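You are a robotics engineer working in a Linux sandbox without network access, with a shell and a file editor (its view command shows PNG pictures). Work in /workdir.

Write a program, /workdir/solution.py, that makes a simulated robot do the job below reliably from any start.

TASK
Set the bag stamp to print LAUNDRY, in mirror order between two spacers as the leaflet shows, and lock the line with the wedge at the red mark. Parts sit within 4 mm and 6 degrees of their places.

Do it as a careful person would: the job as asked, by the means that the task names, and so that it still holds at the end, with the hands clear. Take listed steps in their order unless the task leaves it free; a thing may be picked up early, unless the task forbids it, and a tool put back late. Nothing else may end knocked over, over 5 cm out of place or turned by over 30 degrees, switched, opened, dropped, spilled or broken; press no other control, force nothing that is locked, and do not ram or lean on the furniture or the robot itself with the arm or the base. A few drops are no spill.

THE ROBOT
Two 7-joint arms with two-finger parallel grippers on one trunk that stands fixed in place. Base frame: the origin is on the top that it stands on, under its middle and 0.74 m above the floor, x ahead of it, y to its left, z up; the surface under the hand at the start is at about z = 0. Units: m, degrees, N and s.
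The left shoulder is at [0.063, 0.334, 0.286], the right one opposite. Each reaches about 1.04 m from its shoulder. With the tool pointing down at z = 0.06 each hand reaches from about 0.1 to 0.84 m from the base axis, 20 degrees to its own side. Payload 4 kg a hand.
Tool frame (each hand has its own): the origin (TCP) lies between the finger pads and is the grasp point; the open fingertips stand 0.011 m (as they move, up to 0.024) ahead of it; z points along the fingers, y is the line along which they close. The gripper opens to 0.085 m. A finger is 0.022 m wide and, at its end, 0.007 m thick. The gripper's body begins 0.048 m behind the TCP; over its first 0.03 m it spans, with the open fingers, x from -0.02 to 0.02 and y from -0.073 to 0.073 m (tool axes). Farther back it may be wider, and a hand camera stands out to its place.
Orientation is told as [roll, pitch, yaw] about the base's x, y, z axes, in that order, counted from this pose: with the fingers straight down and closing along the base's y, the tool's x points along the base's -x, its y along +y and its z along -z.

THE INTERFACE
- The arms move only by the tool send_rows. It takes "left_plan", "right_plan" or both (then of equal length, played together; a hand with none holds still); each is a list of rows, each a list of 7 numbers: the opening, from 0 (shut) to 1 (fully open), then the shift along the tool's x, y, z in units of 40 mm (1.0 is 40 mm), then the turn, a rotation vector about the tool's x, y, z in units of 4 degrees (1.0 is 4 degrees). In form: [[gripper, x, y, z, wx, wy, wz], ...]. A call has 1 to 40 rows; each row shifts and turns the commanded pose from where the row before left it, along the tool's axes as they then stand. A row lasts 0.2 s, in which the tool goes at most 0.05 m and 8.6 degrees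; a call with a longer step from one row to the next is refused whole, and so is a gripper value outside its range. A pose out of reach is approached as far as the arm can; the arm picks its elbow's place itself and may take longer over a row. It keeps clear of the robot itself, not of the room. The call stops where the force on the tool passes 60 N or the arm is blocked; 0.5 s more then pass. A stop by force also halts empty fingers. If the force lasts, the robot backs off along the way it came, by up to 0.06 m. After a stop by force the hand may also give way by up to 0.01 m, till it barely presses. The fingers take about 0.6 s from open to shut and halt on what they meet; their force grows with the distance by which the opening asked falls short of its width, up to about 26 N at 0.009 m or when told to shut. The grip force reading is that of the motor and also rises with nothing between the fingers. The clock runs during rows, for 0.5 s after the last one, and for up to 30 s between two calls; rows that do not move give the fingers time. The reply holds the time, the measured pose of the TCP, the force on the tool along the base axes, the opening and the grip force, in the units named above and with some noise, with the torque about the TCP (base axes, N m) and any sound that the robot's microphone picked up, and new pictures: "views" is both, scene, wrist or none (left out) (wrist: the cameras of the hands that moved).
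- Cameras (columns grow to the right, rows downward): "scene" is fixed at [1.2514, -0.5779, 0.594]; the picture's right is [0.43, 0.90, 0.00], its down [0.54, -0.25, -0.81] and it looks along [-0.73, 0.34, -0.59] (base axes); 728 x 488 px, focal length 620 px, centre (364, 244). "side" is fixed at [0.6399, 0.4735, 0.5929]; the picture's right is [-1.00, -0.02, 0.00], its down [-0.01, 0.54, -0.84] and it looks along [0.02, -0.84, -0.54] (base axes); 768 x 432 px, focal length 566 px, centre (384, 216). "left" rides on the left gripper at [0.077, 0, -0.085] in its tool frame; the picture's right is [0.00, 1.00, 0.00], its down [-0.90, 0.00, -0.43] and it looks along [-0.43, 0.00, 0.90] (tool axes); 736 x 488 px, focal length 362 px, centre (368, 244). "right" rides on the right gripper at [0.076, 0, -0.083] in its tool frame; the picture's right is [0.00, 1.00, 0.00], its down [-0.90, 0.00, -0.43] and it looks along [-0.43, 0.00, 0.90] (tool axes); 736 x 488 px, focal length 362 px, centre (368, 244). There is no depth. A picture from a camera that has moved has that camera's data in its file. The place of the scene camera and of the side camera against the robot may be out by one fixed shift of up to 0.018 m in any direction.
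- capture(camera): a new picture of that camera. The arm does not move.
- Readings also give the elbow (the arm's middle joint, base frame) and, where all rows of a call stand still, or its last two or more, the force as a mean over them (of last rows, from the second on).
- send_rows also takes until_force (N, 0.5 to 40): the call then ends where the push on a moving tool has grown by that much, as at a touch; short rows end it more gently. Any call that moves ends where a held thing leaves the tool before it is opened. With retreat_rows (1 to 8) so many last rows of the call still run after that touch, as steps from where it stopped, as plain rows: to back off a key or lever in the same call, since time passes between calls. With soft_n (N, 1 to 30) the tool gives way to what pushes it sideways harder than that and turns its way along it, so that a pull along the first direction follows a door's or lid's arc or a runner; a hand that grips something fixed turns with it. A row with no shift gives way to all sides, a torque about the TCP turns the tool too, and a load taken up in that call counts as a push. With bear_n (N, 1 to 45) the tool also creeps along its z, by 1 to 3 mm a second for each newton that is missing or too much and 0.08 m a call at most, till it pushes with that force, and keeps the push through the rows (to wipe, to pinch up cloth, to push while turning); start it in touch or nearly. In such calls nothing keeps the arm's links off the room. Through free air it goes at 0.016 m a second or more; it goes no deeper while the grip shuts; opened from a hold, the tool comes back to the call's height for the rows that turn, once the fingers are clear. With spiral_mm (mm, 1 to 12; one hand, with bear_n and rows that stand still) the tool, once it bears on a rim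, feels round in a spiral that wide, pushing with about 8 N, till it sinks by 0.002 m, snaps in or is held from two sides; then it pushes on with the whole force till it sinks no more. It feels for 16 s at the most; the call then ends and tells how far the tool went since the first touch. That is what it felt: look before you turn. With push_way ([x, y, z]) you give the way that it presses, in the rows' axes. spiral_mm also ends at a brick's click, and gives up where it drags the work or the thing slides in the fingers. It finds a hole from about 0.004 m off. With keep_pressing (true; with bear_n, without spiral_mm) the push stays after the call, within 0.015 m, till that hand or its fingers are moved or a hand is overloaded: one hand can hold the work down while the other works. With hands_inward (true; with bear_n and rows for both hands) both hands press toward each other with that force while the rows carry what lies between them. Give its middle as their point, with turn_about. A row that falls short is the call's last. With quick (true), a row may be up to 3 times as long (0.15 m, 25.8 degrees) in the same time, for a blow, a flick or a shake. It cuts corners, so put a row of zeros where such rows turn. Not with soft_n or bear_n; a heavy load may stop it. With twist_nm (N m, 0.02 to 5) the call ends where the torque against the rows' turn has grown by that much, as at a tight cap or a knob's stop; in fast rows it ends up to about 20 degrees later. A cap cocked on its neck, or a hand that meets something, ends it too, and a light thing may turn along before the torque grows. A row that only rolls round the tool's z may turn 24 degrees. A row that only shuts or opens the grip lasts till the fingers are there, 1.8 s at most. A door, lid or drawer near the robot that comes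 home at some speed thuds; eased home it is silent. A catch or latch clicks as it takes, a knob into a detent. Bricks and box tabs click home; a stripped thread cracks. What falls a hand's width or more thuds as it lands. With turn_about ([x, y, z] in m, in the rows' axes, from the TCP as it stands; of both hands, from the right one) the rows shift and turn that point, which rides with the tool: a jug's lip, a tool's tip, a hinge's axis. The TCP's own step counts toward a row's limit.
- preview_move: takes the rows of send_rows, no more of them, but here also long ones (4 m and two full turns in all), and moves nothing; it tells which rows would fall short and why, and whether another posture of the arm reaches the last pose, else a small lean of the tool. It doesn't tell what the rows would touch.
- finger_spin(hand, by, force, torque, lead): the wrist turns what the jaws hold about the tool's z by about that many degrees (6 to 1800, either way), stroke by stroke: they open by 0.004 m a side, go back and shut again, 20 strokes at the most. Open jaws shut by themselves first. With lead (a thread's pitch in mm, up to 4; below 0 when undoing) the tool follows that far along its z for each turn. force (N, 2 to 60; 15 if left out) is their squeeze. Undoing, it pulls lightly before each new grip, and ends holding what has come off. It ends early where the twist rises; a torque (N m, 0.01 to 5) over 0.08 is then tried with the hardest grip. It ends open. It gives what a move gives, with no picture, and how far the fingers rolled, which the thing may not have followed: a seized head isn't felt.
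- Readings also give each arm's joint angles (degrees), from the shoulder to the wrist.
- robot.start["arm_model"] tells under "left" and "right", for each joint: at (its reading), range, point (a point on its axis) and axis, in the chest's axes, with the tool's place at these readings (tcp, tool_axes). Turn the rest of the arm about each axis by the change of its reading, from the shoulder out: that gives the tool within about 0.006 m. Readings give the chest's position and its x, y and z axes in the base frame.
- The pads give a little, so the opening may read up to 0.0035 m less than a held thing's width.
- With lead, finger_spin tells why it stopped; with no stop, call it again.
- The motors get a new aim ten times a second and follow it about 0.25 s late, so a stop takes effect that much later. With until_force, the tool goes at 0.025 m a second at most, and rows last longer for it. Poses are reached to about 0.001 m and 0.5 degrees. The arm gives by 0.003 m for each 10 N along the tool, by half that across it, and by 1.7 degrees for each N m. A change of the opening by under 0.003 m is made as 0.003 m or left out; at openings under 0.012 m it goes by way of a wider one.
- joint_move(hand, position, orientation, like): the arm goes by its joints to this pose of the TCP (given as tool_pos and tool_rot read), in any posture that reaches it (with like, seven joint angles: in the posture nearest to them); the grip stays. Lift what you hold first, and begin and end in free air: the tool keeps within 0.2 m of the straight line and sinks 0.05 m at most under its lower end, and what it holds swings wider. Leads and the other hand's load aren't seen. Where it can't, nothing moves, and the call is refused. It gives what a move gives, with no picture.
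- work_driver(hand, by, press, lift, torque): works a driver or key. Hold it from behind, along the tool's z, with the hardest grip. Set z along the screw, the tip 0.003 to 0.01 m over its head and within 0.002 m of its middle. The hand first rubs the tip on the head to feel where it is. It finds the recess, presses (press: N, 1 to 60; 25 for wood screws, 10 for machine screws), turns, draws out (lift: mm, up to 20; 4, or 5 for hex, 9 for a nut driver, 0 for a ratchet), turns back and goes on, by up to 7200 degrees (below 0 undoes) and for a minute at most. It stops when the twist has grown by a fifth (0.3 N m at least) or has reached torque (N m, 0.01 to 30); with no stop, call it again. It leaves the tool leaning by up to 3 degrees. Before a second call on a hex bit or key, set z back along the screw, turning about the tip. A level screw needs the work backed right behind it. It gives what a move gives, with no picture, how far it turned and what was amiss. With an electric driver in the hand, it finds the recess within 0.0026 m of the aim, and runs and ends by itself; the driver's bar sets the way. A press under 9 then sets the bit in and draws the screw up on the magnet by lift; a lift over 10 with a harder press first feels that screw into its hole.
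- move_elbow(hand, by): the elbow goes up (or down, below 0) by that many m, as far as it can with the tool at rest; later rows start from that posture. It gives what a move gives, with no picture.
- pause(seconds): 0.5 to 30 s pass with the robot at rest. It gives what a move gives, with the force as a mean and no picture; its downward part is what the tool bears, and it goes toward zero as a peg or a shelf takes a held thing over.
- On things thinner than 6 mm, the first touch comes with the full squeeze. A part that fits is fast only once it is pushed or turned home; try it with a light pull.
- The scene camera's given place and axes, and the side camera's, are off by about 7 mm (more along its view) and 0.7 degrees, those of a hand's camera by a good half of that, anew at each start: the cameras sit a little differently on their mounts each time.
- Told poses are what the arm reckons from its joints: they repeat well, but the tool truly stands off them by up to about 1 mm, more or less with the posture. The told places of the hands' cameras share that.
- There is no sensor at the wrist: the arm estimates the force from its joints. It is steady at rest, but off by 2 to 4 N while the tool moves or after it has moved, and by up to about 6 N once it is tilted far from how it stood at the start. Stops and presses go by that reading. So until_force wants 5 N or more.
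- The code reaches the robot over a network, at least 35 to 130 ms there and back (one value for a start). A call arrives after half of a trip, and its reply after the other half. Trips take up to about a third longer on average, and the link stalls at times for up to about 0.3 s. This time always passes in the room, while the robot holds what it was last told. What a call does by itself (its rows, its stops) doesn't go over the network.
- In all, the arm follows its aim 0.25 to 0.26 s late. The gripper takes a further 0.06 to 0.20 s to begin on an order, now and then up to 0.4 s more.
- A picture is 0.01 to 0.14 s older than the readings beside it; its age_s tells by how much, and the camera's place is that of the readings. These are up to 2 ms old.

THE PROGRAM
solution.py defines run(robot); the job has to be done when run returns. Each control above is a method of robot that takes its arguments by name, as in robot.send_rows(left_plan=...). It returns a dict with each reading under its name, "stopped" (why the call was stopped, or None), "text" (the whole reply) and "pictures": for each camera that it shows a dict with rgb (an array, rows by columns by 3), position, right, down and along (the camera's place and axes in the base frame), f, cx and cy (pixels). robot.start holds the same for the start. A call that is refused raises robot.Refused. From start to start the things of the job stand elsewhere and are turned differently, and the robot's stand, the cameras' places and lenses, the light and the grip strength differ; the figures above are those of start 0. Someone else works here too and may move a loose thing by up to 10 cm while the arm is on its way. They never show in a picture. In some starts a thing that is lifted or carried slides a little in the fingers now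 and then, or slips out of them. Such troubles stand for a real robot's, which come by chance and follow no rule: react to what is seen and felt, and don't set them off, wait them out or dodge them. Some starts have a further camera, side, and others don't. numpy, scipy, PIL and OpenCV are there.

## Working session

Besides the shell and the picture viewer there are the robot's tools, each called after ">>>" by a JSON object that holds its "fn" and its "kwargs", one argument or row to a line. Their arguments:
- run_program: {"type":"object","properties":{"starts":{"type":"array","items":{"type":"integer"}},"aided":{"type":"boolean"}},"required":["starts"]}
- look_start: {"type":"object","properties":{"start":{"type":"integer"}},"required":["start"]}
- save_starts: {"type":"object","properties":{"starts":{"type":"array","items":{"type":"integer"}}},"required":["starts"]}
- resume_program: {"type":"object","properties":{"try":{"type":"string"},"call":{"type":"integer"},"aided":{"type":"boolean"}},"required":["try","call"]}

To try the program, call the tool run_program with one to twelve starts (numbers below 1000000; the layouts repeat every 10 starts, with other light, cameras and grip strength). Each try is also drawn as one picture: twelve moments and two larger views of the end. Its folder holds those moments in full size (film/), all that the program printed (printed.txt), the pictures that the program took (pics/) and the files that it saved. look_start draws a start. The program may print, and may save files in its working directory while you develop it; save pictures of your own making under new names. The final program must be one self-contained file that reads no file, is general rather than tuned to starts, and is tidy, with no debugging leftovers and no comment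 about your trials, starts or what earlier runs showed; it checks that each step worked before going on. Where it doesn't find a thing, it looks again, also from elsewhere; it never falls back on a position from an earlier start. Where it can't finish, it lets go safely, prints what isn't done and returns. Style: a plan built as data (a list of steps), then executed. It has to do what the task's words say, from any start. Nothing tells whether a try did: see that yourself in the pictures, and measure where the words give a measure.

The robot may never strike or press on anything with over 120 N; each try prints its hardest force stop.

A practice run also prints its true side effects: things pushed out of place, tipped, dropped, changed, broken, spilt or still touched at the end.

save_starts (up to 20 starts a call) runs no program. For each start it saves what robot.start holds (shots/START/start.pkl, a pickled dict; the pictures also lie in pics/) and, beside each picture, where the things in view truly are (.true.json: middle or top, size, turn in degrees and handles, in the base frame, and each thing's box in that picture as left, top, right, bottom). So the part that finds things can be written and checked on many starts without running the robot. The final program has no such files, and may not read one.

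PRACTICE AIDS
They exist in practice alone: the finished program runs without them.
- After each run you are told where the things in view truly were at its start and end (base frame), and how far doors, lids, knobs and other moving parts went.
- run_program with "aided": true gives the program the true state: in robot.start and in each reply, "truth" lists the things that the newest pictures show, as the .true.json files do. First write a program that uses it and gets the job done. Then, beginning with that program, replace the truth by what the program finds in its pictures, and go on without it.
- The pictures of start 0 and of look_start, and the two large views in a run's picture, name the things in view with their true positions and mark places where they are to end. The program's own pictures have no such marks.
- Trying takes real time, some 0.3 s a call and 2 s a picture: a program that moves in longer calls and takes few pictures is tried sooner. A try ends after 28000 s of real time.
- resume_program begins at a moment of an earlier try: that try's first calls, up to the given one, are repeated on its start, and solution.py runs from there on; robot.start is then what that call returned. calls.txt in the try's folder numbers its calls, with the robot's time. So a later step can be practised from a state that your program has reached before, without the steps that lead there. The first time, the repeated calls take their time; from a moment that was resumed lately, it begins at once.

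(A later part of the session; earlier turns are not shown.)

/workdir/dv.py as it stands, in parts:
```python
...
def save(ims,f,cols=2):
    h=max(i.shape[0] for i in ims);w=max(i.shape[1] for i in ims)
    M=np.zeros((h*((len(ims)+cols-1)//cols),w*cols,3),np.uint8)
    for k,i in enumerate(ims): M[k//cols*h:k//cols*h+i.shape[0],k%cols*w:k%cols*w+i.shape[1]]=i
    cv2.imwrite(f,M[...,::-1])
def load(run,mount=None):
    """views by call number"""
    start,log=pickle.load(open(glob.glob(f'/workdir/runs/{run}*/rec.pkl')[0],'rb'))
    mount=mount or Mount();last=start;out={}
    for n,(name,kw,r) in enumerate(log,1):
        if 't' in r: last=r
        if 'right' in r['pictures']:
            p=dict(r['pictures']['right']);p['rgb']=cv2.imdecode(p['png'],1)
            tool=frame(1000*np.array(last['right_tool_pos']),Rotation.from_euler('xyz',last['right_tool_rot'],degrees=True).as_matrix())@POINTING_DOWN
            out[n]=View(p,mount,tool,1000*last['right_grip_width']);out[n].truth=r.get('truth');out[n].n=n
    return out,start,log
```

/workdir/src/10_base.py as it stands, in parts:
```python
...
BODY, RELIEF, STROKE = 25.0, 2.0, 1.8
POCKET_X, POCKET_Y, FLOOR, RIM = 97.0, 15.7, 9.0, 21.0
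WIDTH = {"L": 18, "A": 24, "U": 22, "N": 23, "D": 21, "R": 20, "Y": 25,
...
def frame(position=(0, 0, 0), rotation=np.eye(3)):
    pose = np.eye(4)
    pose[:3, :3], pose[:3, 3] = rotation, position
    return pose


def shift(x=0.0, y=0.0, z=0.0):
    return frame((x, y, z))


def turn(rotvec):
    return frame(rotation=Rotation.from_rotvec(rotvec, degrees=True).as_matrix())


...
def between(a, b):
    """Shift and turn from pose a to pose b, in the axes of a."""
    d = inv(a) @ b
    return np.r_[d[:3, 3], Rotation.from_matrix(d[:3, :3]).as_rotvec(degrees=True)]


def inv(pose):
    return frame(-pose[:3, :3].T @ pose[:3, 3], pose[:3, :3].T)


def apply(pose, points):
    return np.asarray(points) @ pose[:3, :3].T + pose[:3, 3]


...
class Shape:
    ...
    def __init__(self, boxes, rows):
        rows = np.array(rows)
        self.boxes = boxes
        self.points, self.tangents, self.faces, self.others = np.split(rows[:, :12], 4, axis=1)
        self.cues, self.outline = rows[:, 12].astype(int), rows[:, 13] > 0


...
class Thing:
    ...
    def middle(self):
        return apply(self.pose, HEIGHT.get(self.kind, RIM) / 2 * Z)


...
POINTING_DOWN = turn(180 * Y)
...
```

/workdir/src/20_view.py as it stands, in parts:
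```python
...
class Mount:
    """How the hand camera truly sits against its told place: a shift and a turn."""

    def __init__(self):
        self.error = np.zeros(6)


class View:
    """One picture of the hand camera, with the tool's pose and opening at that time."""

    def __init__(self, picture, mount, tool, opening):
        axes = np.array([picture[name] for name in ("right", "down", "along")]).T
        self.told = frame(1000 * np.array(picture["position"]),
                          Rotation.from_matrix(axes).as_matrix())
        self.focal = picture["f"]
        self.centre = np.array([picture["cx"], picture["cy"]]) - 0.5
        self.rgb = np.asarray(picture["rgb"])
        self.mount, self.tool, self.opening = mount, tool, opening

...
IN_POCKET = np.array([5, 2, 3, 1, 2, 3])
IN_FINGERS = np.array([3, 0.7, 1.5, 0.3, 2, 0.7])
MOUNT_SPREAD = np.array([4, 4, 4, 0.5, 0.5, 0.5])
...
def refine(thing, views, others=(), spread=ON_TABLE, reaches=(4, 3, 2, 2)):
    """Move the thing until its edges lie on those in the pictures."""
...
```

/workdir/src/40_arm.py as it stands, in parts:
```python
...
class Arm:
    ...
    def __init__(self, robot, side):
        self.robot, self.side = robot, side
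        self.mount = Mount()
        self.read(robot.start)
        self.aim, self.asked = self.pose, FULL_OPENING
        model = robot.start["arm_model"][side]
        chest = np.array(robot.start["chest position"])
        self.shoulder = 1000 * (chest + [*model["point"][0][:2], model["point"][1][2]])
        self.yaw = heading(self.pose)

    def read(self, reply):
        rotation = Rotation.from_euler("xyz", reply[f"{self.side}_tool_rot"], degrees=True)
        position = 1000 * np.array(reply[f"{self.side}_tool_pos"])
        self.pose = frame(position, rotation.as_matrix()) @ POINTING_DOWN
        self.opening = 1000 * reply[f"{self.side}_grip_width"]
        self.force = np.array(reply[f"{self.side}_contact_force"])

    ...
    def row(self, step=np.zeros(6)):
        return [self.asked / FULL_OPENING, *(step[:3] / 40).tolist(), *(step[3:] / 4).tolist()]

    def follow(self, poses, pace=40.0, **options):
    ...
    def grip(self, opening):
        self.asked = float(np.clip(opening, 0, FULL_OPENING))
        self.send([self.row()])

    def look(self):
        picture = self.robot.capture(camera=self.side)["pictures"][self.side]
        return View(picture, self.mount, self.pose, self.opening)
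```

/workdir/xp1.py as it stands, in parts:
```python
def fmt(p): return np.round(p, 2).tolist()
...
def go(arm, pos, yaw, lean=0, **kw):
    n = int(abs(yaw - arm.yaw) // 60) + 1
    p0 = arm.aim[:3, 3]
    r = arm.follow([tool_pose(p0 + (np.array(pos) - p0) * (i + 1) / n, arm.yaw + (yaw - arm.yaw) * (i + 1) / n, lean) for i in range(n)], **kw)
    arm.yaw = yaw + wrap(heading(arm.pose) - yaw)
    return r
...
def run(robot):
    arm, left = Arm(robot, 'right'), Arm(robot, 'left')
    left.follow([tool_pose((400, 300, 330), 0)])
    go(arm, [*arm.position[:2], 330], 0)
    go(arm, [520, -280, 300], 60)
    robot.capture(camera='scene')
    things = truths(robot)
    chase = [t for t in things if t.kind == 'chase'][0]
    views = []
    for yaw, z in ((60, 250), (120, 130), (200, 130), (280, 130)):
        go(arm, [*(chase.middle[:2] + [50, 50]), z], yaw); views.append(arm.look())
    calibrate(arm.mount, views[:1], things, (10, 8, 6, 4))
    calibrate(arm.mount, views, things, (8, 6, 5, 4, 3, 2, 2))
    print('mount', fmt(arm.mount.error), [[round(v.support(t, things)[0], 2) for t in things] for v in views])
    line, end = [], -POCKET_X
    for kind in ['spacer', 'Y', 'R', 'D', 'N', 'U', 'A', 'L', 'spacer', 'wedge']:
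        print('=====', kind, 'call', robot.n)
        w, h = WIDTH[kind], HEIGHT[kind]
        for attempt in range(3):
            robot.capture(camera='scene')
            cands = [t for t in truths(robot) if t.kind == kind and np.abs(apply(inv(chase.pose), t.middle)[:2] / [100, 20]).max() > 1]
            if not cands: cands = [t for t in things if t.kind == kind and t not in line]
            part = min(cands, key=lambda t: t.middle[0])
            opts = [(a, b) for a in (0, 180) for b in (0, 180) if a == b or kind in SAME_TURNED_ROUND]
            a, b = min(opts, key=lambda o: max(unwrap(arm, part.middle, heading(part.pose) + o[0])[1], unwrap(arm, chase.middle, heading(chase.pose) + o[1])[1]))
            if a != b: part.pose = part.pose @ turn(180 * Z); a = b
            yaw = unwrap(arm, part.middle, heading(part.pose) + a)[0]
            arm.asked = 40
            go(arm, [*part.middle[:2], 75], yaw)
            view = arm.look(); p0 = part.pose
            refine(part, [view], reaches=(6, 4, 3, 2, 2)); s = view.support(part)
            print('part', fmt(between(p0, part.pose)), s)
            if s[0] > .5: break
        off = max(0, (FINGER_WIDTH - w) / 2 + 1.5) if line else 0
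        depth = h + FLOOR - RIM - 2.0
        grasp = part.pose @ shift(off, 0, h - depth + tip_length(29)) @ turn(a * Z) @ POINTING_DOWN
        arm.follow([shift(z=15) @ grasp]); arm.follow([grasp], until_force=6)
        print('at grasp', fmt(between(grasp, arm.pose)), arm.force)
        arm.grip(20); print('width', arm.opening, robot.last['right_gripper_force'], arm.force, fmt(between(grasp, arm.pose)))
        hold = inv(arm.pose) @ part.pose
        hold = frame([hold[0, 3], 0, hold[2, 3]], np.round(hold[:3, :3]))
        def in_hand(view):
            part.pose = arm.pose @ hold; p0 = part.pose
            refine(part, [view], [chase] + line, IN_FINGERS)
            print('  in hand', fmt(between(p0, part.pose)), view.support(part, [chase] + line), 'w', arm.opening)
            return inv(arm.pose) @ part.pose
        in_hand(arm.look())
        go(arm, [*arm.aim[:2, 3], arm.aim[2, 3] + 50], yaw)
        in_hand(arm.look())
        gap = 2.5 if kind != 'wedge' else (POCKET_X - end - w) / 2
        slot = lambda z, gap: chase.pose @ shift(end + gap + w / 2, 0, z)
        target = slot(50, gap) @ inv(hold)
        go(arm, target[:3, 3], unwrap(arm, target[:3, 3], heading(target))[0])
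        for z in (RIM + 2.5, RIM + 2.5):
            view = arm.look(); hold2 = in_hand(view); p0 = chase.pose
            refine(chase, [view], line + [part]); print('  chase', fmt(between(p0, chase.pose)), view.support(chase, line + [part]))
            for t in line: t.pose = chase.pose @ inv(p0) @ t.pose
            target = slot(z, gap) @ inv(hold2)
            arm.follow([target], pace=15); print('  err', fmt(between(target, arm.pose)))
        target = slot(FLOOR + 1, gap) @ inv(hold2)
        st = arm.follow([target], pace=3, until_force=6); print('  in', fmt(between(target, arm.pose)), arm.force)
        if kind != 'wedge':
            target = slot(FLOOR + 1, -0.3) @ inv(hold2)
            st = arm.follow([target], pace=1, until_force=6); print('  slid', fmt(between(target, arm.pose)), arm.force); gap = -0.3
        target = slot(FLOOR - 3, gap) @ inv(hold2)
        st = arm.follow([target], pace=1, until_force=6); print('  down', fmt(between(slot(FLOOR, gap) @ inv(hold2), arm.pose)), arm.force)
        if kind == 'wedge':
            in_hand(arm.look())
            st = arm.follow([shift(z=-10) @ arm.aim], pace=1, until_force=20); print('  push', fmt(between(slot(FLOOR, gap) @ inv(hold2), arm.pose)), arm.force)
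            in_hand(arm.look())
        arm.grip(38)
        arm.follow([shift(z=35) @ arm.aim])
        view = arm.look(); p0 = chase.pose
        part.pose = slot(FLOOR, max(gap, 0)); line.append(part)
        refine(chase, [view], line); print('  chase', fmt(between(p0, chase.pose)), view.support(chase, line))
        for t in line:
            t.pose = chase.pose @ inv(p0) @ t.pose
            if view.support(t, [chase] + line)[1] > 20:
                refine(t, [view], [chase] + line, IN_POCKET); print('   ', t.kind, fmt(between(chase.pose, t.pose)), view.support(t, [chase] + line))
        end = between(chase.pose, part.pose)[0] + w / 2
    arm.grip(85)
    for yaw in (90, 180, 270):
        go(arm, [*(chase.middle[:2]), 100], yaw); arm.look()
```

View /workdir/v/a.png

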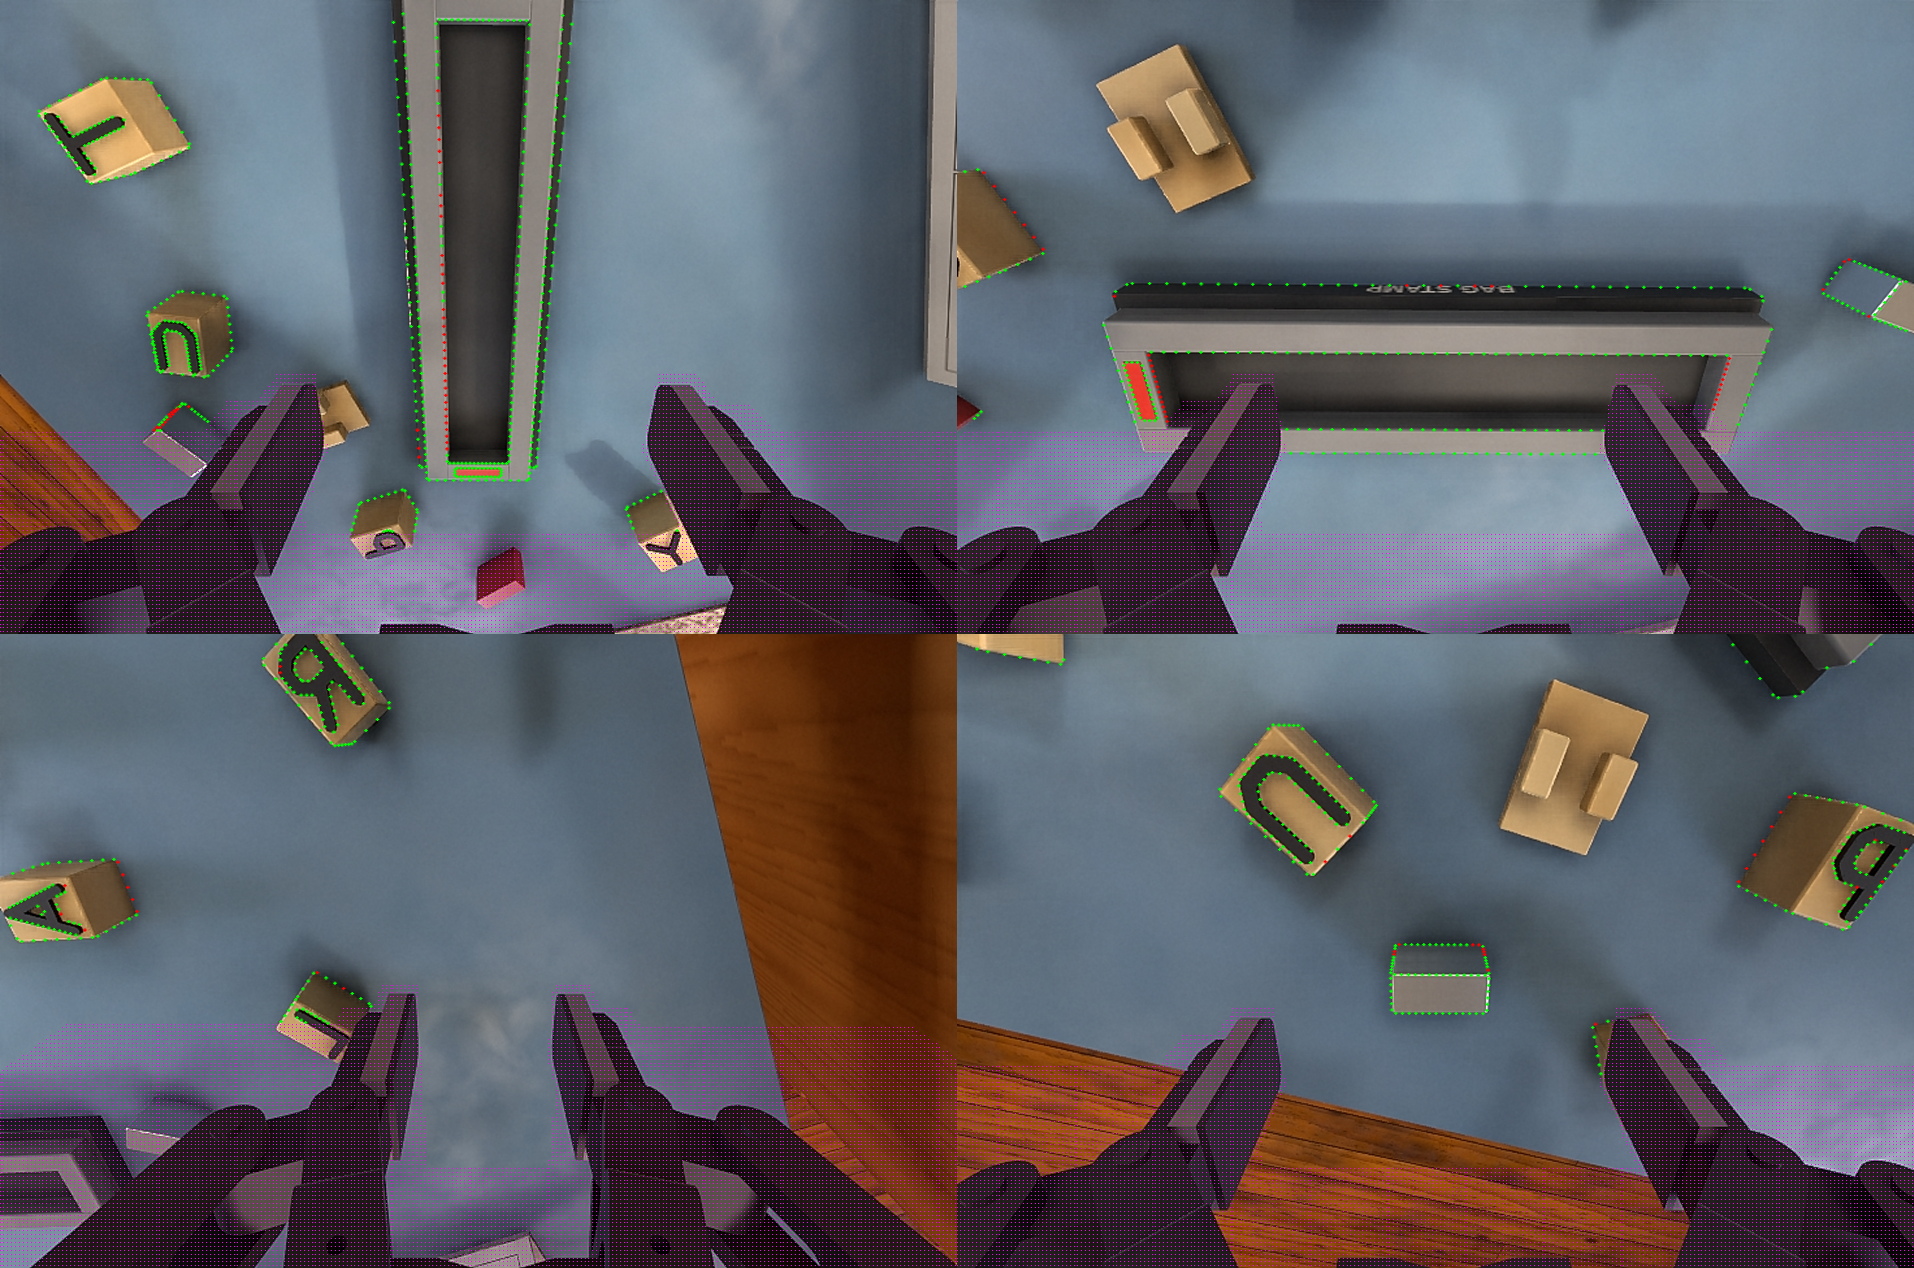

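>>> {"fn": "run_program", "kwargs": {
  "starts": [9],
  "aided": true
}}

```text
start 9: the program ran to its end; ended at 220 s after 221 calls; force stops 0; side effects: none; picture: runs/004_start9/film.png
truly, at the start (base frame, m): stamp chase middle [0.506, -0.294, 0.011], turned 135.0 degrees; spacer block middle [0.416, -0.128, 0.011], turned 0.0 degrees; letter y block middle [0.632, -0.435, 0.014], turned -67.0 degrees; letter r block middle [0.666, -0.383, 0.014], turned -167.0 degrees; letter d block middle [0.473, -0.102, 0.014], turned 58.0 degrees; letter n block middle [0.757, -0.343, 0.014], turned -76.0 degrees; letter u block middle [0.347, -0.134, 0.014], turned -11.0 degrees; letter a block middle [0.601, -0.274, 0.014], turned 166.0 degrees; letter l block middle [0.656, -0.179, 0.014], turned -3.0 degrees; spacer block middle [0.475, -0.023, 0.011], turned 33.0 degrees; locking wedge middle [0.614, -0.2, 0.012], turned 32.0 degrees; leaflet middle [0.395, -0.493, 0.133], turned 143.0 degrees; letter p block middle [0.496, -0.149, 0.014], turned 135.0 degrees; letter t block middle [0.657, -0.31, 0.014], turned -45.0 degrees; letter v block middle [0.734, -0.281, 0.014], turned 135.0 degrees; leaflet middle [0.219, -0.743, 0.133], turned -45.0 degrees
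truly, at the end (base frame, m): stamp chase middle [0.506, -0.294, 0.011], turned 135.0 degrees; spacer block middle [0.57, -0.358, 0.021], turned -45.0 degrees; letter y block middle [0.556, -0.344, 0.024], turned 135.0 degrees; letter r block middle [0.54, -0.328, 0.024], turned 135.0 degrees; letter d block middle [0.522, -0.31, 0.024], turned 135.0 degrees; letter n block middle [0.507, -0.294, 0.024], turned -45.0 degrees; letter u block middle [0.491, -0.279, 0.024], turned 135.0 degrees; letter a block middle [0.475, -0.262, 0.024], turned 135.0 degrees; letter l block middle [0.461, -0.247, 0.024], turned 135.0 degrees; spacer block middle [0.448, -0.235, 0.021], turned -45.0 degrees; locking wedge middle [0.44, -0.226, 0.033], turned -45.0 degrees; letter p block middle [0.496, -0.149, 0.014], turned 135.0 degrees; letter t block middle [0.657, -0.31, 0.014], turned -45.0 degrees; leaflet middle [0.395, -0.493, 0.133], turned 143.0 degrees; letter v block middle [0.734, -0.281, 0.014], turned 135.0 degrees; teal t-shirt middle [0.126, 0.14, 0.025], its own corners (two of the hem, then the upper outer ends) [[0.145, 0.192, 0.006], [0.127, 0.133, 0.005], [0.059, 0.161, 0.004], [0.238, 0.09, 0.005]], the middle of its top edge [0.119, 0.083, 0.005], 22% lying open
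, -0.01, 0.25, 0.03] [0.3 0.2 2.5]
  slid [0.13, 0.35, 0.21, -0.01, 0.25, 0.03] [-1.5  0.3  1.6]
   [189] STOPPED: stopped in row 4 (right hand): the force on the tool changed by as much as was asked; the commanded pose now lies on the row's line, as far along as the tool got
  down [0.22, 0.28, -0.69, -0.01, 0.25, 0.03] [-1.4  0.1  1.5]
  chase [-0.6, -0.16, 0.06, 0.0, -0.01, -0.02] (0.6818181818181818, 154)
    N [-7.85, -0.33, 10.26, -0.05, 0.39, 0.29] (0.782608695652174, 69)
    U [14.67, 0.07, 9.55, -0.31, 0.27, 0.29] (0.922077922077922, 77)
    A [37.45, -0.2, 9.71, 0.06, 0.67, 0.37] (0.8983050847457628, 59)
    L [58.3, -0.15, 10.19, -0.22, 0.74, 0.29] (1.0, 53)
    spacer [74.68, 0.28, 9.8, -0.05, -0.01, 0.5] (1.0, 24)
===== wedge call 192
part [-0.32, 0.72, -0.02, 0.0, -0.0, 0.46] (1.0, 39)
at grasp [-0.45, 0.11, 0.44, 0.3, 0.1, -0.04] [-0.2 -0.7  1. ]
width 30.0 22.8 [-1.  -0.6  2.1] [-0.31, 0.08, -0.06, -0.1, -0.1, -0.04]
  in hand [0.35, 0.47, -0.12, -0.01, 0.07, 0.02] (1.0, 28) w 30.0
  in hand [0.73, 0.45, -0.07, -0.02, 0.05, -0.01] (0.9642857142857143, 28) w 30.0
  in hand [0.23, 0.25, -0.25, -0.0, -0.06, 0.01] (1.0, 28) w 30.0
  chase [-0.08, 0.03, 0.02, 0.0, -0.0, 0.01] (0.8189655172413793, 116)
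  err [1.52, -0.27, -0.07, 0.01, -0.17, -0.15]
  in hand [0.13, 0.48, -0.48, -0.0, 0.11, -0.01] (1.0, 28) w 30.0
  chase [-2.89, 0.26, -0.09, 0.0, 0.01, 0.02] (0.975609756097561, 82)
  err [-0.38, 0.8, 0.27, 0.01, 0.0, -0.12]
   [207] STOPPED: stopped in row 3 (right hand): the force on the tool changed by as much as was asked; the commanded pose now lies on the row's line, as far along as the tool got
  in [-0.41, -0.05, -10.13, 0.01, 0.0, -0.12] [ 0.3 -1.5  2.2]
   [208] STOPPED: stopped in row 5 (right hand): the force on the tool changed by as much as was asked; the commanded pose now lies on the row's line, as far along as the tool got
  down [-0.34, -0.12, -11.13, 0.01, 0.0, -0.12] [ 0.1 -1.3  2.2]
  in hand [-0.0, 0.35, -0.49, 0.01, 0.03, -0.08] (1.0, 28) w 30.0
  push [1.71, 0.09, -9.83, 0.21, 0.4, -0.02] [-2.3 -3.6 19.7]
  in hand [0.28, 0.09, 0.14, 0.0, -0.19, 0.01] (1.0, 25) w 30.0
  chase [1.19, -0.18, 0.04, 0.0, -0.0, -0.05] (0.7967479674796748, 123)
    U [14.53, 0.18, 10.13, -0.31, 0.52, 0.21] (1.0, 68)
    A [37.38, -0.25, 10.09, 0.06, 0.62, 0.15] (1.0, 50)
    L [58.06, -0.25, 10.15, -0.22, 1.22, 0.05] (1.0, 53)
    spacer [75.05, 0.21, 10.08, -0.02, 0.08, 0.18] (1.0, 24)
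    wedge [87.5, -0.29, 19.05, 0.03, -0.21, 0.15] (1.0, 35)
```

```bash
cd /workdir; cut -c1-130 runs/004_start9/printed.txt | grep -v STOPPED | head -150
```

```text
mount [1.91, -3.28, 6.31, 0.15, 0.07, -0.15] [[0.97, 0.88, 1.0, 1.0, 1.0, 1.0, 1.0, 1.0, 1.0, 0.85, 1.0, 1.0, 1.0, 1.0], [0.97, 0.
===== spacer call 12
part [-0.53, -0.17, -0.03, 0.0, -0.01, 0.52] (0.8648648648648649, 74)
at grasp [-0.04, 0.47, 0.22, -0.2, -0.09, -0.18] [-1.8 -0.1  1.8]
width 30.0 24.0 [-1.6 -0.2  2.1] [0.06, 0.47, 0.22, -0.2, -0.09, -0.08]
  in hand [0.09, 0.13, 0.1, -0.0, -1.08, 0.03] (0.9574468085106383, 47) w 30.0
  in hand [0.2, 0.68, -0.07, 0.02, -1.17, 0.01] (1.0, 48) w 30.0
  in hand [0.04, 0.23, -0.48, 0.0, -0.4, 0.04] (0.9787234042553191, 47) w 30.0
  chase [0.69, 0.76, -0.02, 0.0, 0.0, 0.03] (0.9603174603174603, 126)
  err [1.28, 0.17, 0.07, 0.1, -0.31, 0.02]
  in hand [-0.39, 0.1, -0.39, -0.01, -0.39, 0.04] (0.9791666666666666, 48) w 30.0
  chase [-0.2, -0.16, -0.06, -0.0, -0.01, -0.02] (1.0, 95)
  err [0.16, 0.53, 0.31, -0.2, 0.11, -0.01]
  in [0.23, 0.18, 0.11, -0.2, 0.11, -0.01] [ 0.7 -1.1  1.7]
  slid [-0.52, 0.11, 0.2, -0.2, 0.01, -0.01] [0.2 1.  2. ]
  down [-0.37, 0.53, -0.7, 0.0, -0.19, 0.09] [ 0.6 -0.1  2.1]
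  chase [0.17, 0.28, -0.05, 0.0, 0.01, 0.07] (0.9933774834437086, 151)
    spacer [-89.91, -0.06, 9.83, -0.04, -0.38, -0.21] (1.0, 50)
===== Y call 32
part [1.56, 0.67, 0.0, 0.0, -0.0, 0.03] (1.0, 79)
at grasp [0.56, -0.87, -0.14, 0.1, 0.0, 0.13] [-0.6 -0.6  1.1]
width 30.0 23.0 [-0.5 -0.4  1.4] [-0.76, -0.57, -0.24, 0.1, 0.0, 0.13]
  in hand [0.01, -0.01, -0.08, 0.11, -0.23, -0.3] (1.0, 67) w 30.0
  in hand [0.1, -0.43, 0.08, 0.11, -0.51, -0.23] (1.0, 66) w 30.0
  in hand [-0.89, 0.25, -0.62, 0.12, -0.29, -0.35] (1.0, 68) w 30.0
  chase [-0.04, -0.12, 0.02, -0.0, 0.02, -0.06] (0.9568965517241379, 116)
  err [0.25, 0.25, 0.58, 0.28, -0.01, 0.39]
  in hand [-1.44, 0.32, -0.14, 0.07, 0.16, -0.36] (1.0, 57) w 30.0
  chase [0.06, -0.05, 0.02, -0.0, 0.01, 0.03] (1.0, 91)
  err [0.72, 0.3, -0.05, 0.03, 0.02, -0.17]
  in [-0.07, 0.08, 0.06, 0.03, 0.02, -0.17] [0.3 0.7 3.9]
  slid [-0.18, 0.36, -0.14, 0.03, 0.02, -0.07] [-0.4  0.5  1.3]
  down [-0.26, 0.29, -1.04, 0.03, 0.02, -0.17] [-0.6  0.2  1.5]
  chase [-0.23, -0.14, 0.0, 0.0, 0.02, -0.01] (0.9943181818181818, 176)
    spacer [-89.85, -0.07, 9.87, -0.14, -0.53, 0.72] (1.0, 36)
    Y [-70.49, 0.26, 10.18, 0.18, 0.1, 0.45] (1.0, 62)
===== R call 52
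part [-0.73, 1.22, -0.03, -0.0, -0.0, 0.72] (1.0, 98)
at grasp [-0.35, -0.51, 0.13, -0.0, -0.3, 0.12] [0.  0.2 1.2]
width 30.0 23.6 [0.1 0.2 1.5] [-0.25, -0.49, 0.03, -0.0, -0.2, 0.12]
  in hand [0.38, 0.59, -0.01, 0.01, -0.18, -0.05] (0.9880952380952381, 84) w 30.0
  in hand [0.55, 0.27, -0.31, -0.01, -0.12, -0.01] (0.9887640449438202, 89) w 30.0
  in hand [0.21, 0.29, -2.1, -0.02, -0.77, 0.12] (0.8651685393258427, 89) w 30.0
  chase [0.34, -0.04, -0.14, 0.0, 0.07, 0.0] (0.9293478260869565, 184)
  err [-0.09, 0.17, 0.1, -0.07, 0.21, -0.06]
  in hand [-0.43, 0.09, -2.05, -0.03, -0.45, 0.12] (0.8333333333333334, 78) w 30.0
  chase [0.21, -0.24, 0.05, -0.0, 0.02, -0.03] (1.0, 113)
  err [0.43, 0.48, -0.36, 0.43, 0.2, -0.09]
  in [0.11, 0.34, -0.06, 0.03, -0.1, -0.08] [ 0.  -1.   1.6]
  slid [0.35, 0.4, -0.15, 0.03, -0.2, -0.08] [-2.4 -0.2  0.4]
  down [0.29, 0.62, -1.15, 0.03, -0.1, -0.08] [-2.4 -0.4  0.4]
  chase [-0.63, 0.38, 0.09, -0.0, 0.01, -0.0] (0.9322709163346613, 251)
    spacer [-89.54, -0.14, 10.17, -0.04, -1.61, -0.0] (0.98, 50)
    Y [-70.68, 0.36, 10.38, 0.31, 0.23, 0.3] (0.9032258064516129, 62)
    R [-47.86, 0.37, 10.2, -0.12, -0.29, 0.29] (0.9873417721518988, 79)
===== D call 72
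part [-0.06, -0.71, 0.02, -0.0, 0.0, -0.08] (1.0, 102)
at grasp [-0.41, 0.22, 0.17, -0.1, -0.2, -0.08] [ 1.  -0.4  3. ]
width 30.0 22.6 [ 0.9 -0.4  3.3] [-0.36, 0.31, 0.07, -0.1, -0.2, -0.08]
  in hand [-0.21, -0.42, 0.1, 0.03, -0.01, 0.0] (0.9629629629629629, 81) w 30.0
  in hand [-0.09, -0.47, -0.3, 0.03, 0.06, 0.06] (0.9629629629629629, 81) w 30.0
  in hand [-0.45, -0.36, 0.22, 0.08, 0.13, 0.2] (0.925, 80) w 30.0
  chase [-0.52, -1.17, 0.17, -0.0, -0.0, 0.08] (1.0, 151)
  err [-0.06, 1.18, -0.21, -0.12, -0.17, -0.29]
  in hand [0.33, 0.34, 0.07, 0.06, 0.08, 0.2] (0.891566265060241, 83) w 30.0
  chase [4.63, 0.32, 0.11, -0.0, -0.01, -0.15] (1.0, 123)
  err [-0.46, 0.21, 0.03, -0.14, -0.24, 0.06]
  in [-0.01, 0.36, -8.77, -0.04, -0.14, 0.06] [-0.4 -0.8  1.7]
  slid [2.64, 0.35, -8.77, -0.14, -0.14, 0.06] [-0.1 -0.4  1.8]
  down [2.5, 0.21, -9.57, -0.14, -0.14, 0.06] [ 0.  -0.6  1.3]
  chase [2.11, 0.03, 0.05, 0.0, -0.0, 0.07] (0.9585798816568047, 169)
    Y [-71.78, 0.38, 10.53, 0.27, -0.04, -0.2] (0.5862068965517241, 58)
    R [-49.11, 0.24, 10.3, -0.01, -0.84, 0.12] (0.5416666666666666, 72)
    D [-27.18, 0.1, 10.13, -0.08, 0.15, -0.99] (0.9607843137254902, 102)
===== N call 92
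part [-1.31, -0.55, -0.04, -0.0, -0.0, 0.21] (1.0, 96)
at grasp [-0.22, -0.26, 0.81, -0.0, 0.3, 0.31] [ 0.4 -0.7  0.7]
width 30.0 23.0 [ 0.6 -0.4  0.3] [-0.02, -0.21, 0.61, -0.0, 0.3, -0.19]
  in hand [1.16, 0.07, -0.36, -0.02, -0.51, -0.0] (0.9746835443037974, 79) w 30.0
  in hand [1.0, -0.02, -0.12, -0.01, -0.42, 0.04] (0.9240506329113924, 79) w 30.0
  in hand [1.58, -0.18, -0.45, 0.01, -0.46, 0.02] (0.8860759493670886, 79) w 30.0
  chase [3.05, 0.05, -0.05, -0.0, 0.0, -0.01] (0.7428571428571429, 175)
  err [-1.21, -0.57, 0.93, 0.09, -0.51, 0.0]
  in hand [0.99, 0.51, -0.16, -0.03, -0.4, 0.01] (0.8656716417910447, 67) w 30.0
  chase [0.32, 0.26, 0.02, 0.0, 0.0, 0.09] (0.7218543046357616, 151)
  err [-0.06, -0.25, 0.27, -0.27, -0.05, 0.1]
  in [0.4, -0.32, 0.27, -0.27, -0.05, 0.1] [ 0.4 -0.4  0.6]
  slid [0.15, -0.46, 0.08, -0.27, -0.05, 0.1] [-0.4 -0.8  0.6]
  down [0.15, -0.46, -0.72, -0.27, -0.05, 0.1] [-0.4 -0.5  0.9]
  chase [-0.15, 0.03, 0.06, 0.0, 0.02, -0.06] (0.7625570776255708, 219)
    spacer [-89.61, 0.21, 12.53, -0.09, -1.84, 1.23] (0.4, 25)
    Y [-72.29, 0.48, 10.92, 0.3, -0.03, 0.06] (0.2833333333333333, 60)
    R [-49.54, 0.43, 10.31, 0.05, -0.96, -0.46] (0.3717948717948718, 78)
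    D [-26.93, 0.02, 11.07, -0.13, -0.86, -0.48] (0.4588235294117647, 85)
    N [-5.37, -0.39, 9.7, -0.01, -0.06, -0.01] (0.8611111111111112, 72)
===== U call 112
part [0.65, 0.42, -0.03, -0.0, 0.0, 0.21] (1.0, 96)
at grasp [0.24, 0.17, 0.03, 0.0, -0.2, 0.11] [-0.4 -0.4  1.7]
width 30.0 23.2 [-0.3 -0.5  2. ] [0.24, 0.17, -0.17, 0.0, -0.2, 0.11]
  in hand [-0.34, -0.37, -0.38, 0.05, -0.02, 0.14] (0.9871794871794872, 78) w 30.0
  in hand [-0.31, -0.29, -0.46, 0.04, 0.07, 0.1] (0.922077922077922, 77) w 30.0
  in hand [-0.44, -0.1, -1.0, 0.07, -0.24, 0.25] (0.922077922077922, 77) w 30.0
  chase [0.08, -0.83, 0.15, 0.0, -0.02, -0.06] (0.6666666666666666, 198)
  err [0.5, -0.55, 0.23, -0.13, 0.09, -0.16]
  in hand [-0.79, 0.19, -1.06, 0.04, -0.31, 0.11] (0.8571428571428571, 77) w 30.0
  chase [-0.08, 0.23, 0.05, -0.0, -0.01, -0.05] (0.6193181818181818, 176)
  err [-0.09, -0.52, -0.05, -0.16, 0.14, 0.04]
  in [0.3, -0.17, -0.06, 0.14, -0.16, 0.04] [0.1 0.6 0.7]
  slid [-0.15, -0.16, -0.15, 0.14, -0.16, 0.04] [-0.2  0.9  0.8]
  down [-0.44, -0.01, -1.14, 0.14, -0.16, 0.04] [-0.7  0.4  2.5]
  chase [-0.01, -0.07, 0.03, -0.0, -0.01, 0.08] (0.7030567685589519, 229)
    spacer [-85.92, 0.34, 11.79, -0.09, -1.68, 1.19] (0.9375, 16)
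    Y [-73.95, 0.21, 10.77, -0.11, 0.12, -0.62] (0.6833333333333333, 60)
    R [-48.13, 0.36, 10.1, 0.29, -0.09, -0.36] (0.49333333333333335, 75)
    D [-29.74, 0.03, 10.34, -0.23, -0.54, -1.03] (0.9078947368421053, 76)
    N [-5.86, -0.36, 10.04, 0.09, -0.21, -0.17] (0.7792207792207793, 77)
    U [16.41, 0.1, 9.79, -0.13, 0.04, -0.03] (0.9397590361445783, 83)
===== A call 132
part [-1.08, 0.05, -0.02, -0.0, -0.0, -0.12] (1.0, 78)
at grasp [-0.12, -0.27, 0.23, -0.1, 0.1, -0.22] [0.2 0.2 1.5]
width 30.0 22.5 [0.2 0.  1.9] [-0.07, -0.07, 0.13, -0.1, 0.1, -0.22]
  in hand [0.32, 0.6, -0.44, -0.06, 0.13, 0.11] (1.0, 63) w 30.0
  in hand [0.15, 0.49, -0.72, -0.01, 0.01, 0.07] (1.0, 66) w 30.0
  in hand [0.01, 0.26, -1.75, -0.0, -0.18, 0.08] (1.0, 67) w 30.0
  chase [-1.11, 0.19, -0.03, 0.0, 0.0, 0.06] (0.908256880733945, 109)
  err [-0.34, -0.34, -0.4, -0.3, -0.0, 0.11]
  in hand [-0.5, 0.31, -1.6, -0.02, 0.3, 0.07] (0.9642857142857143, 56) w 30.0
  chase [0.69, 0.07, -0.03, 0.0, 0.0, -0.03] (0.704225352112676, 142)
  err [0.46, 0.02, -0.17, -0.28, -0.23, 0.09]
  in [0.22, -0.05, 0.03, -0.28, -0.23, 0.09] [0.5 0.3 1. ]
  slid [-0.39, -0.4, 0.14, 0.02, 0.07, -0.41] [0.2 0.3 0.3]
  down [-0.33, -0.33, -0.56, 0.02, 0.07, -0.41] [0.4 0.5 1. ]
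  chase [0.01, -0.01, -0.03, 0.0, 0.0, -0.01] (0.6896551724137931, 174)
    R [-48.63, 0.56, 11.17, 0.25, -0.32, 0.24] (0.40350877192982454, 57)
    D [-30.06, 0.05, 10.06, -0.12, -0.2, -0.84] (1.0, 78)
    N [-5.72, -0.26, 9.46, 0.07, -0.45, 0.51] (1.0, 75)
    U [16.17, 0.19, 10.06, -0.1, 0.4, 0.4] (0.9594594594594594, 74)
    A [39.39, -0.28, 9.79, 0.06, 0.56, 0.6] (1.0, 59)
===== L call 152
part [0.99, -0.06, -0.03, 0.0, 0.0, 0.45] (1.0, 72)
at grasp [-0.97, 0.37, 0.42, -0.0, 0.3, 0.15] [ 0.6 -1.4  1. ]
width 30.0 23.4 [ 0.6 -1.4  1.3] [-0.87, 0.37, 0.12, -0.0, 0.3, 0.25]
  in hand [-0.24, -0.62, -0.8, 0.06, 0.19, 0.11] (1.0, 49) w 30.0
  in hand [-0.51, -0.5, -1.13, 0.04, 0.24, 0.08] (1.0, 49) w 30.0
  in hand [-0.86, 0.04, -0.36, 0.08, 0.56, 0.11] (0.9454545454545454, 55) w 30.0
  chase [1.28, -0.58, 0.05, -0.0, -0.01, -0.02] (0.5671641791044776, 134)
  err [-0.91, 0.66, -1.12, -0.43, -0.14, 0.42]
  in hand [-0.38, 0.1, -0.18, 0.08, 0.17, 0.14] (0.9818181818181818, 55) w 30.0
  chase [-1.22, -0.37, 0.06, -0.0, -0.01, 0.21] (0.5225225225225225, 111)
  err [0.74, -0.16, 0.16, -0.02, -0.06, 0.0]
```

```bash
cd /workdir; python3 - <<'E'
from dv import *
vs,start,log=load('004')
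print(list(vs))
ns=list(vs)
pick=[n for n in ns if n in(14,21,25,31,45,85,185,205,209,214)]
save([vs[n].rgb[:400,120:620] for n in [25,31,45,65,85,185,205,211,214] if n in vs],'v/a.png',3)
E
```

```text
[6, 8, 10, 12, 15, 19, 21, 23, 25, 32, 35, 39, 41, 43, 45, 52, 55, 59, 61, 63, 65, 72, 75, 79, 81, 83, 85, 92, 95, 99, 101, 103, 105, 112, 115, 119, 121, 123, 125, 132, 135, 139, 141, 143, 145, 152, 155, 159, 161, 163, 165, 172, 175, 179, 181, 183, 185, 192, 195, 199, 201, 203, 205, 209, 211, 214, 217, 219, 221]
```

```bash
cd /workdir; python3 - <<'E'
from dv import *
vs,start,log=load('004')
save([vs[n].rgb[:400,120:620] for n in [25,32,45,65,85,185,205,211,214]],'v/a.png',3)
E
```

```text
(no output)
```

View /workdir/v/a.png

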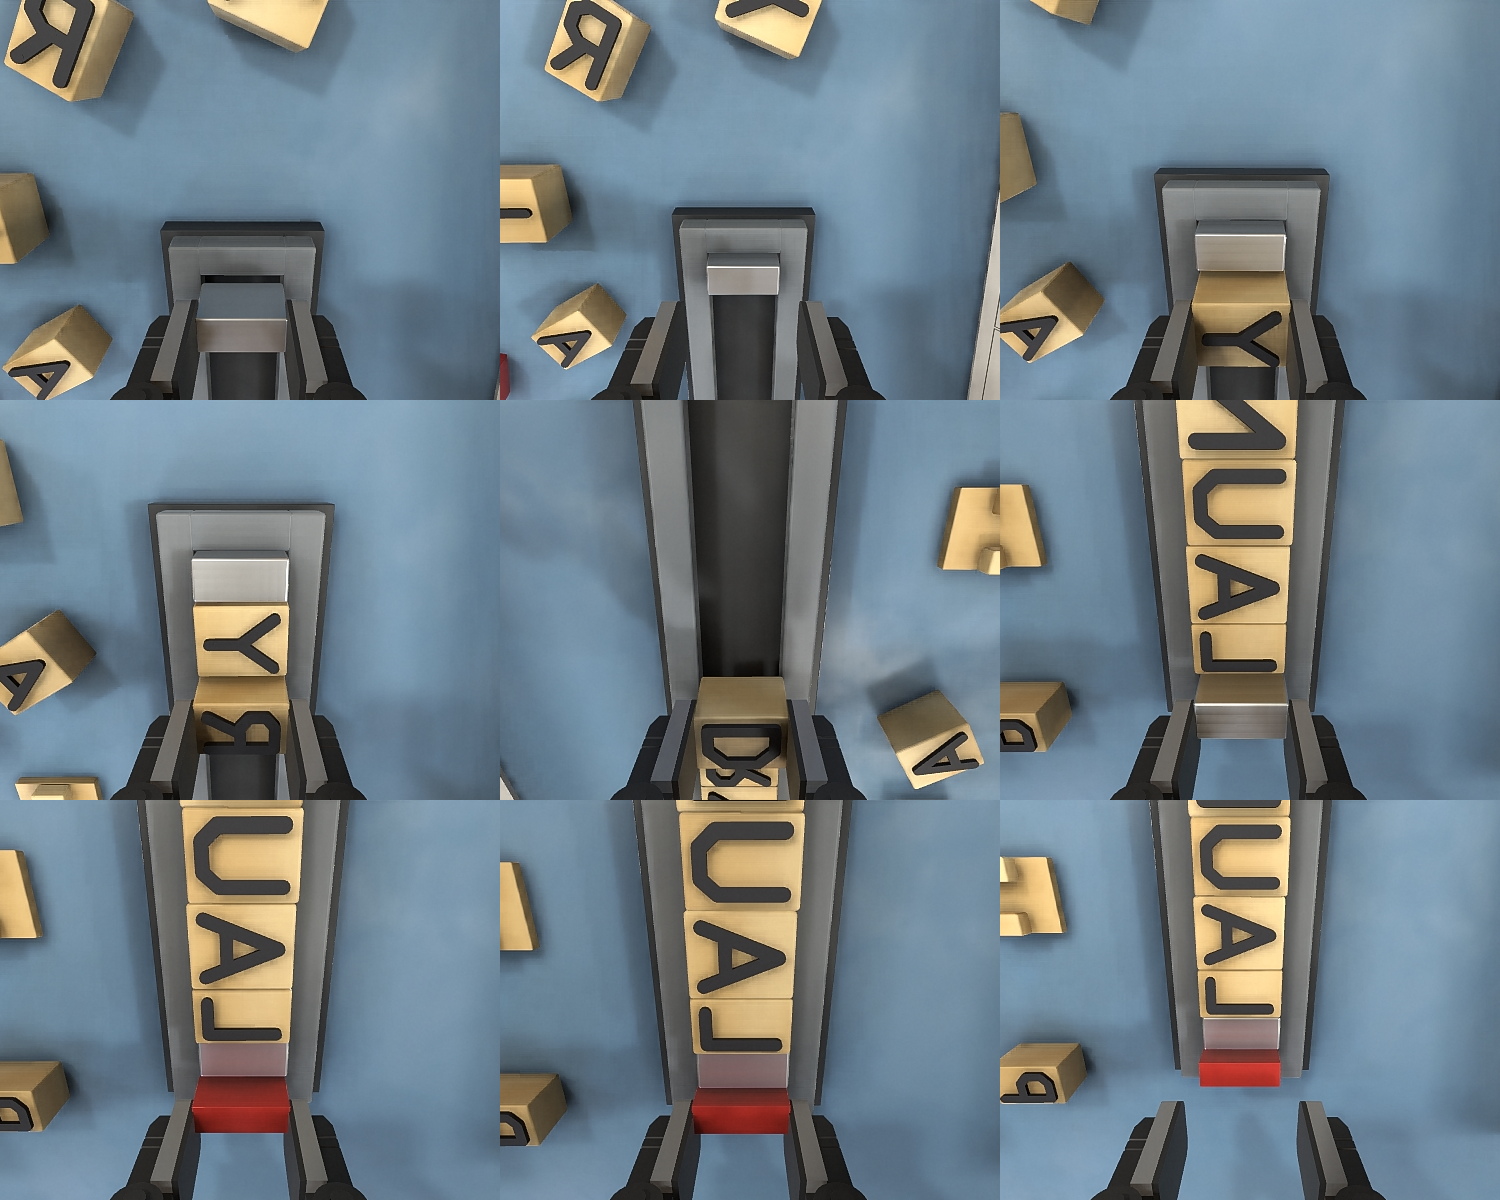

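```bash
cd /workdir; python3 - <<'E'
import re
s=open('src/10_base.py').read()
s=s.replace("97.0, 15.7, 9.0, 21.0","97.0, 15.7, 10.0, 21.0")
open('src/10_base.py','w').write(s)
s=open('src/20_view.py').read()
s=s.replace('''    def __init__(self):
        self.error = np.zeros(6)
''','''    def __init__(self, told):
        self.told, self.error = told, np.zeros(6)


def told_camera(picture):
    axes = np.array([picture[name] for name in ("right", "down", "along")]).T
    return frame(1000 * np.array(picture["position"]), Rotation.from_matrix(axes).as_matrix())
''')
s=s.replace('''    def __init__(self, picture, mount, tool, opening):
        axes = np.array([picture[name] for name in ("right", "down", "along")]).T
        self.told = frame(1000 * np.array(picture["position"]),
                          Rotation.from_matrix(axes).as_matrix())
''','''    def __init__(self, picture, mount, opening):
        self.told = told_camera(picture)
''').replace("self.mount, self.tool, self.opening = mount, tool, opening","self.mount, self.opening = mount, opening\n        self.tool = self.told @ inv(mount.told)")
open('src/20_view.py','w').write(s)
s=open('src/40_arm.py').read()
s=s.replace('''        self.mount = Mount()
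        self.read(robot.start)
''','''        self.read(robot.start)
        self.mount = Mount(inv(self.pose) @ told_camera(robot.start["pictures"][side]))
''').replace('''        picture = self.robot.capture(camera=self.side)["pictures"][self.side]
        return View(picture, self.mount, self.pose, self.opening)''','''        reply = self.robot.send_rows(**{f"{self.side}_plan": [self.row()]})
        self.read(reply)
        picture = self.robot.capture(camera=self.side)["pictures"][self.side]
        view = View(picture, self.mount, self.opening)
        self.pose = view.tool
        return view''')
open('src/40_arm.py','w').write(s)
s=open('dv.py').read()
s=s.replace("mount=mount or Mount();last=start;out={}","""last=start;out={}
    tool=frame(1000*np.array(last['right_tool_pos']),Rotation.from_euler('xyz',last['right_tool_rot'],degrees=True).as_matrix())@POINTING_DOWN
    mount=mount or Mount(inv(tool)@told_camera(start['pictures']['right']))""").replace("View(p,mount,tool,","View(p,mount,")
open('dv.py','w').write(s)
s=open('xp1.py').read()
s=s.replace('''    go(arm, [520, -280, 300], 60)
''','''    go(arm, [520, -280, 300], 60)
    for az, rel in ((-10, 90), (8, 90), (26, 90), (26, 270), (8, 270), (-10, 270)):
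        go(arm, [*apply(shift(*arm.shoulder) @ turn(az * Z), [550, 0, 0])[:2], 290], az + rel); arm.look()
''')
s=s.replace('''    for yaw, z in ((60, 250), (120, 130), (200, 130), (280, 130)):''','''    for yaw, z in ((270, 250), (270, 130), (180, 130), (90, 130)):''')
s=s.replace("    line, end = [], -POCKET_X\n","    line, end = [], -POCKET_X\n    if SURVEY_ONLY: return\n")
s=s.replace("hold = inv(arm.pose) @ part.pose\n","view = arm.look()\n        hold = inv(arm.pose) @ part.pose\n").replace("        in_hand(arm.look())\n        go(","        in_hand(view)\n        go(")
s=s.replace("refine(chase, [view], line + [part]);","refine(chase, [view], line + [part], np.array([.1, 1, .3, .05, .05, .5]));")
s=s.replace('''        arm.follow([shift(z=35) @ arm.aim])
''','''        arm.follow([shift(z=35) @ arm.aim])
        arm.asked = 85
        go(arm, [*chase.middle[:2], 125], arm.yaw)
''')
s=s.replace("until_force=20); print('  push'","until_force=25); print('  push'")
s=s.replace('''            in_hand(arm.look())
        arm.grip(38)''','''            in_hand(arm.look())
            for k in range(3):
                arm.follow([shift(z=3) @ arm.aim], pace=1); print('  pull', fmt(between(slot(FLOOR, gap) @ inv(hold2), arm.pose)), arm.force)
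            in_hand(arm.look())
            arm.follow([shift(z=-20) @ arm.aim], pace=1, until_force=25); print('  push', fmt(between(slot(FLOOR, gap) @ inv(hold2), arm.pose)), arm.force)
        arm.grip(38)''')
s="\nSURVEY_ONLY = False\n"+s
open('xp1.py','w').write(s)
E
sed -i 's/IN_FINGERS = np.array(\[3, 0.7, 1.5, 0.3, 2, 0.7\])/IN_FINGERS = np.array([3, 0.7, 0.3, 0.3, 2, 0.7])/' src/20_view.py
cat src/10_base.py src/20_view.py src/40_arm.py xp1.py hooks.py > solution.py; python3 -c "import solution"
```

```text
(no output)
```

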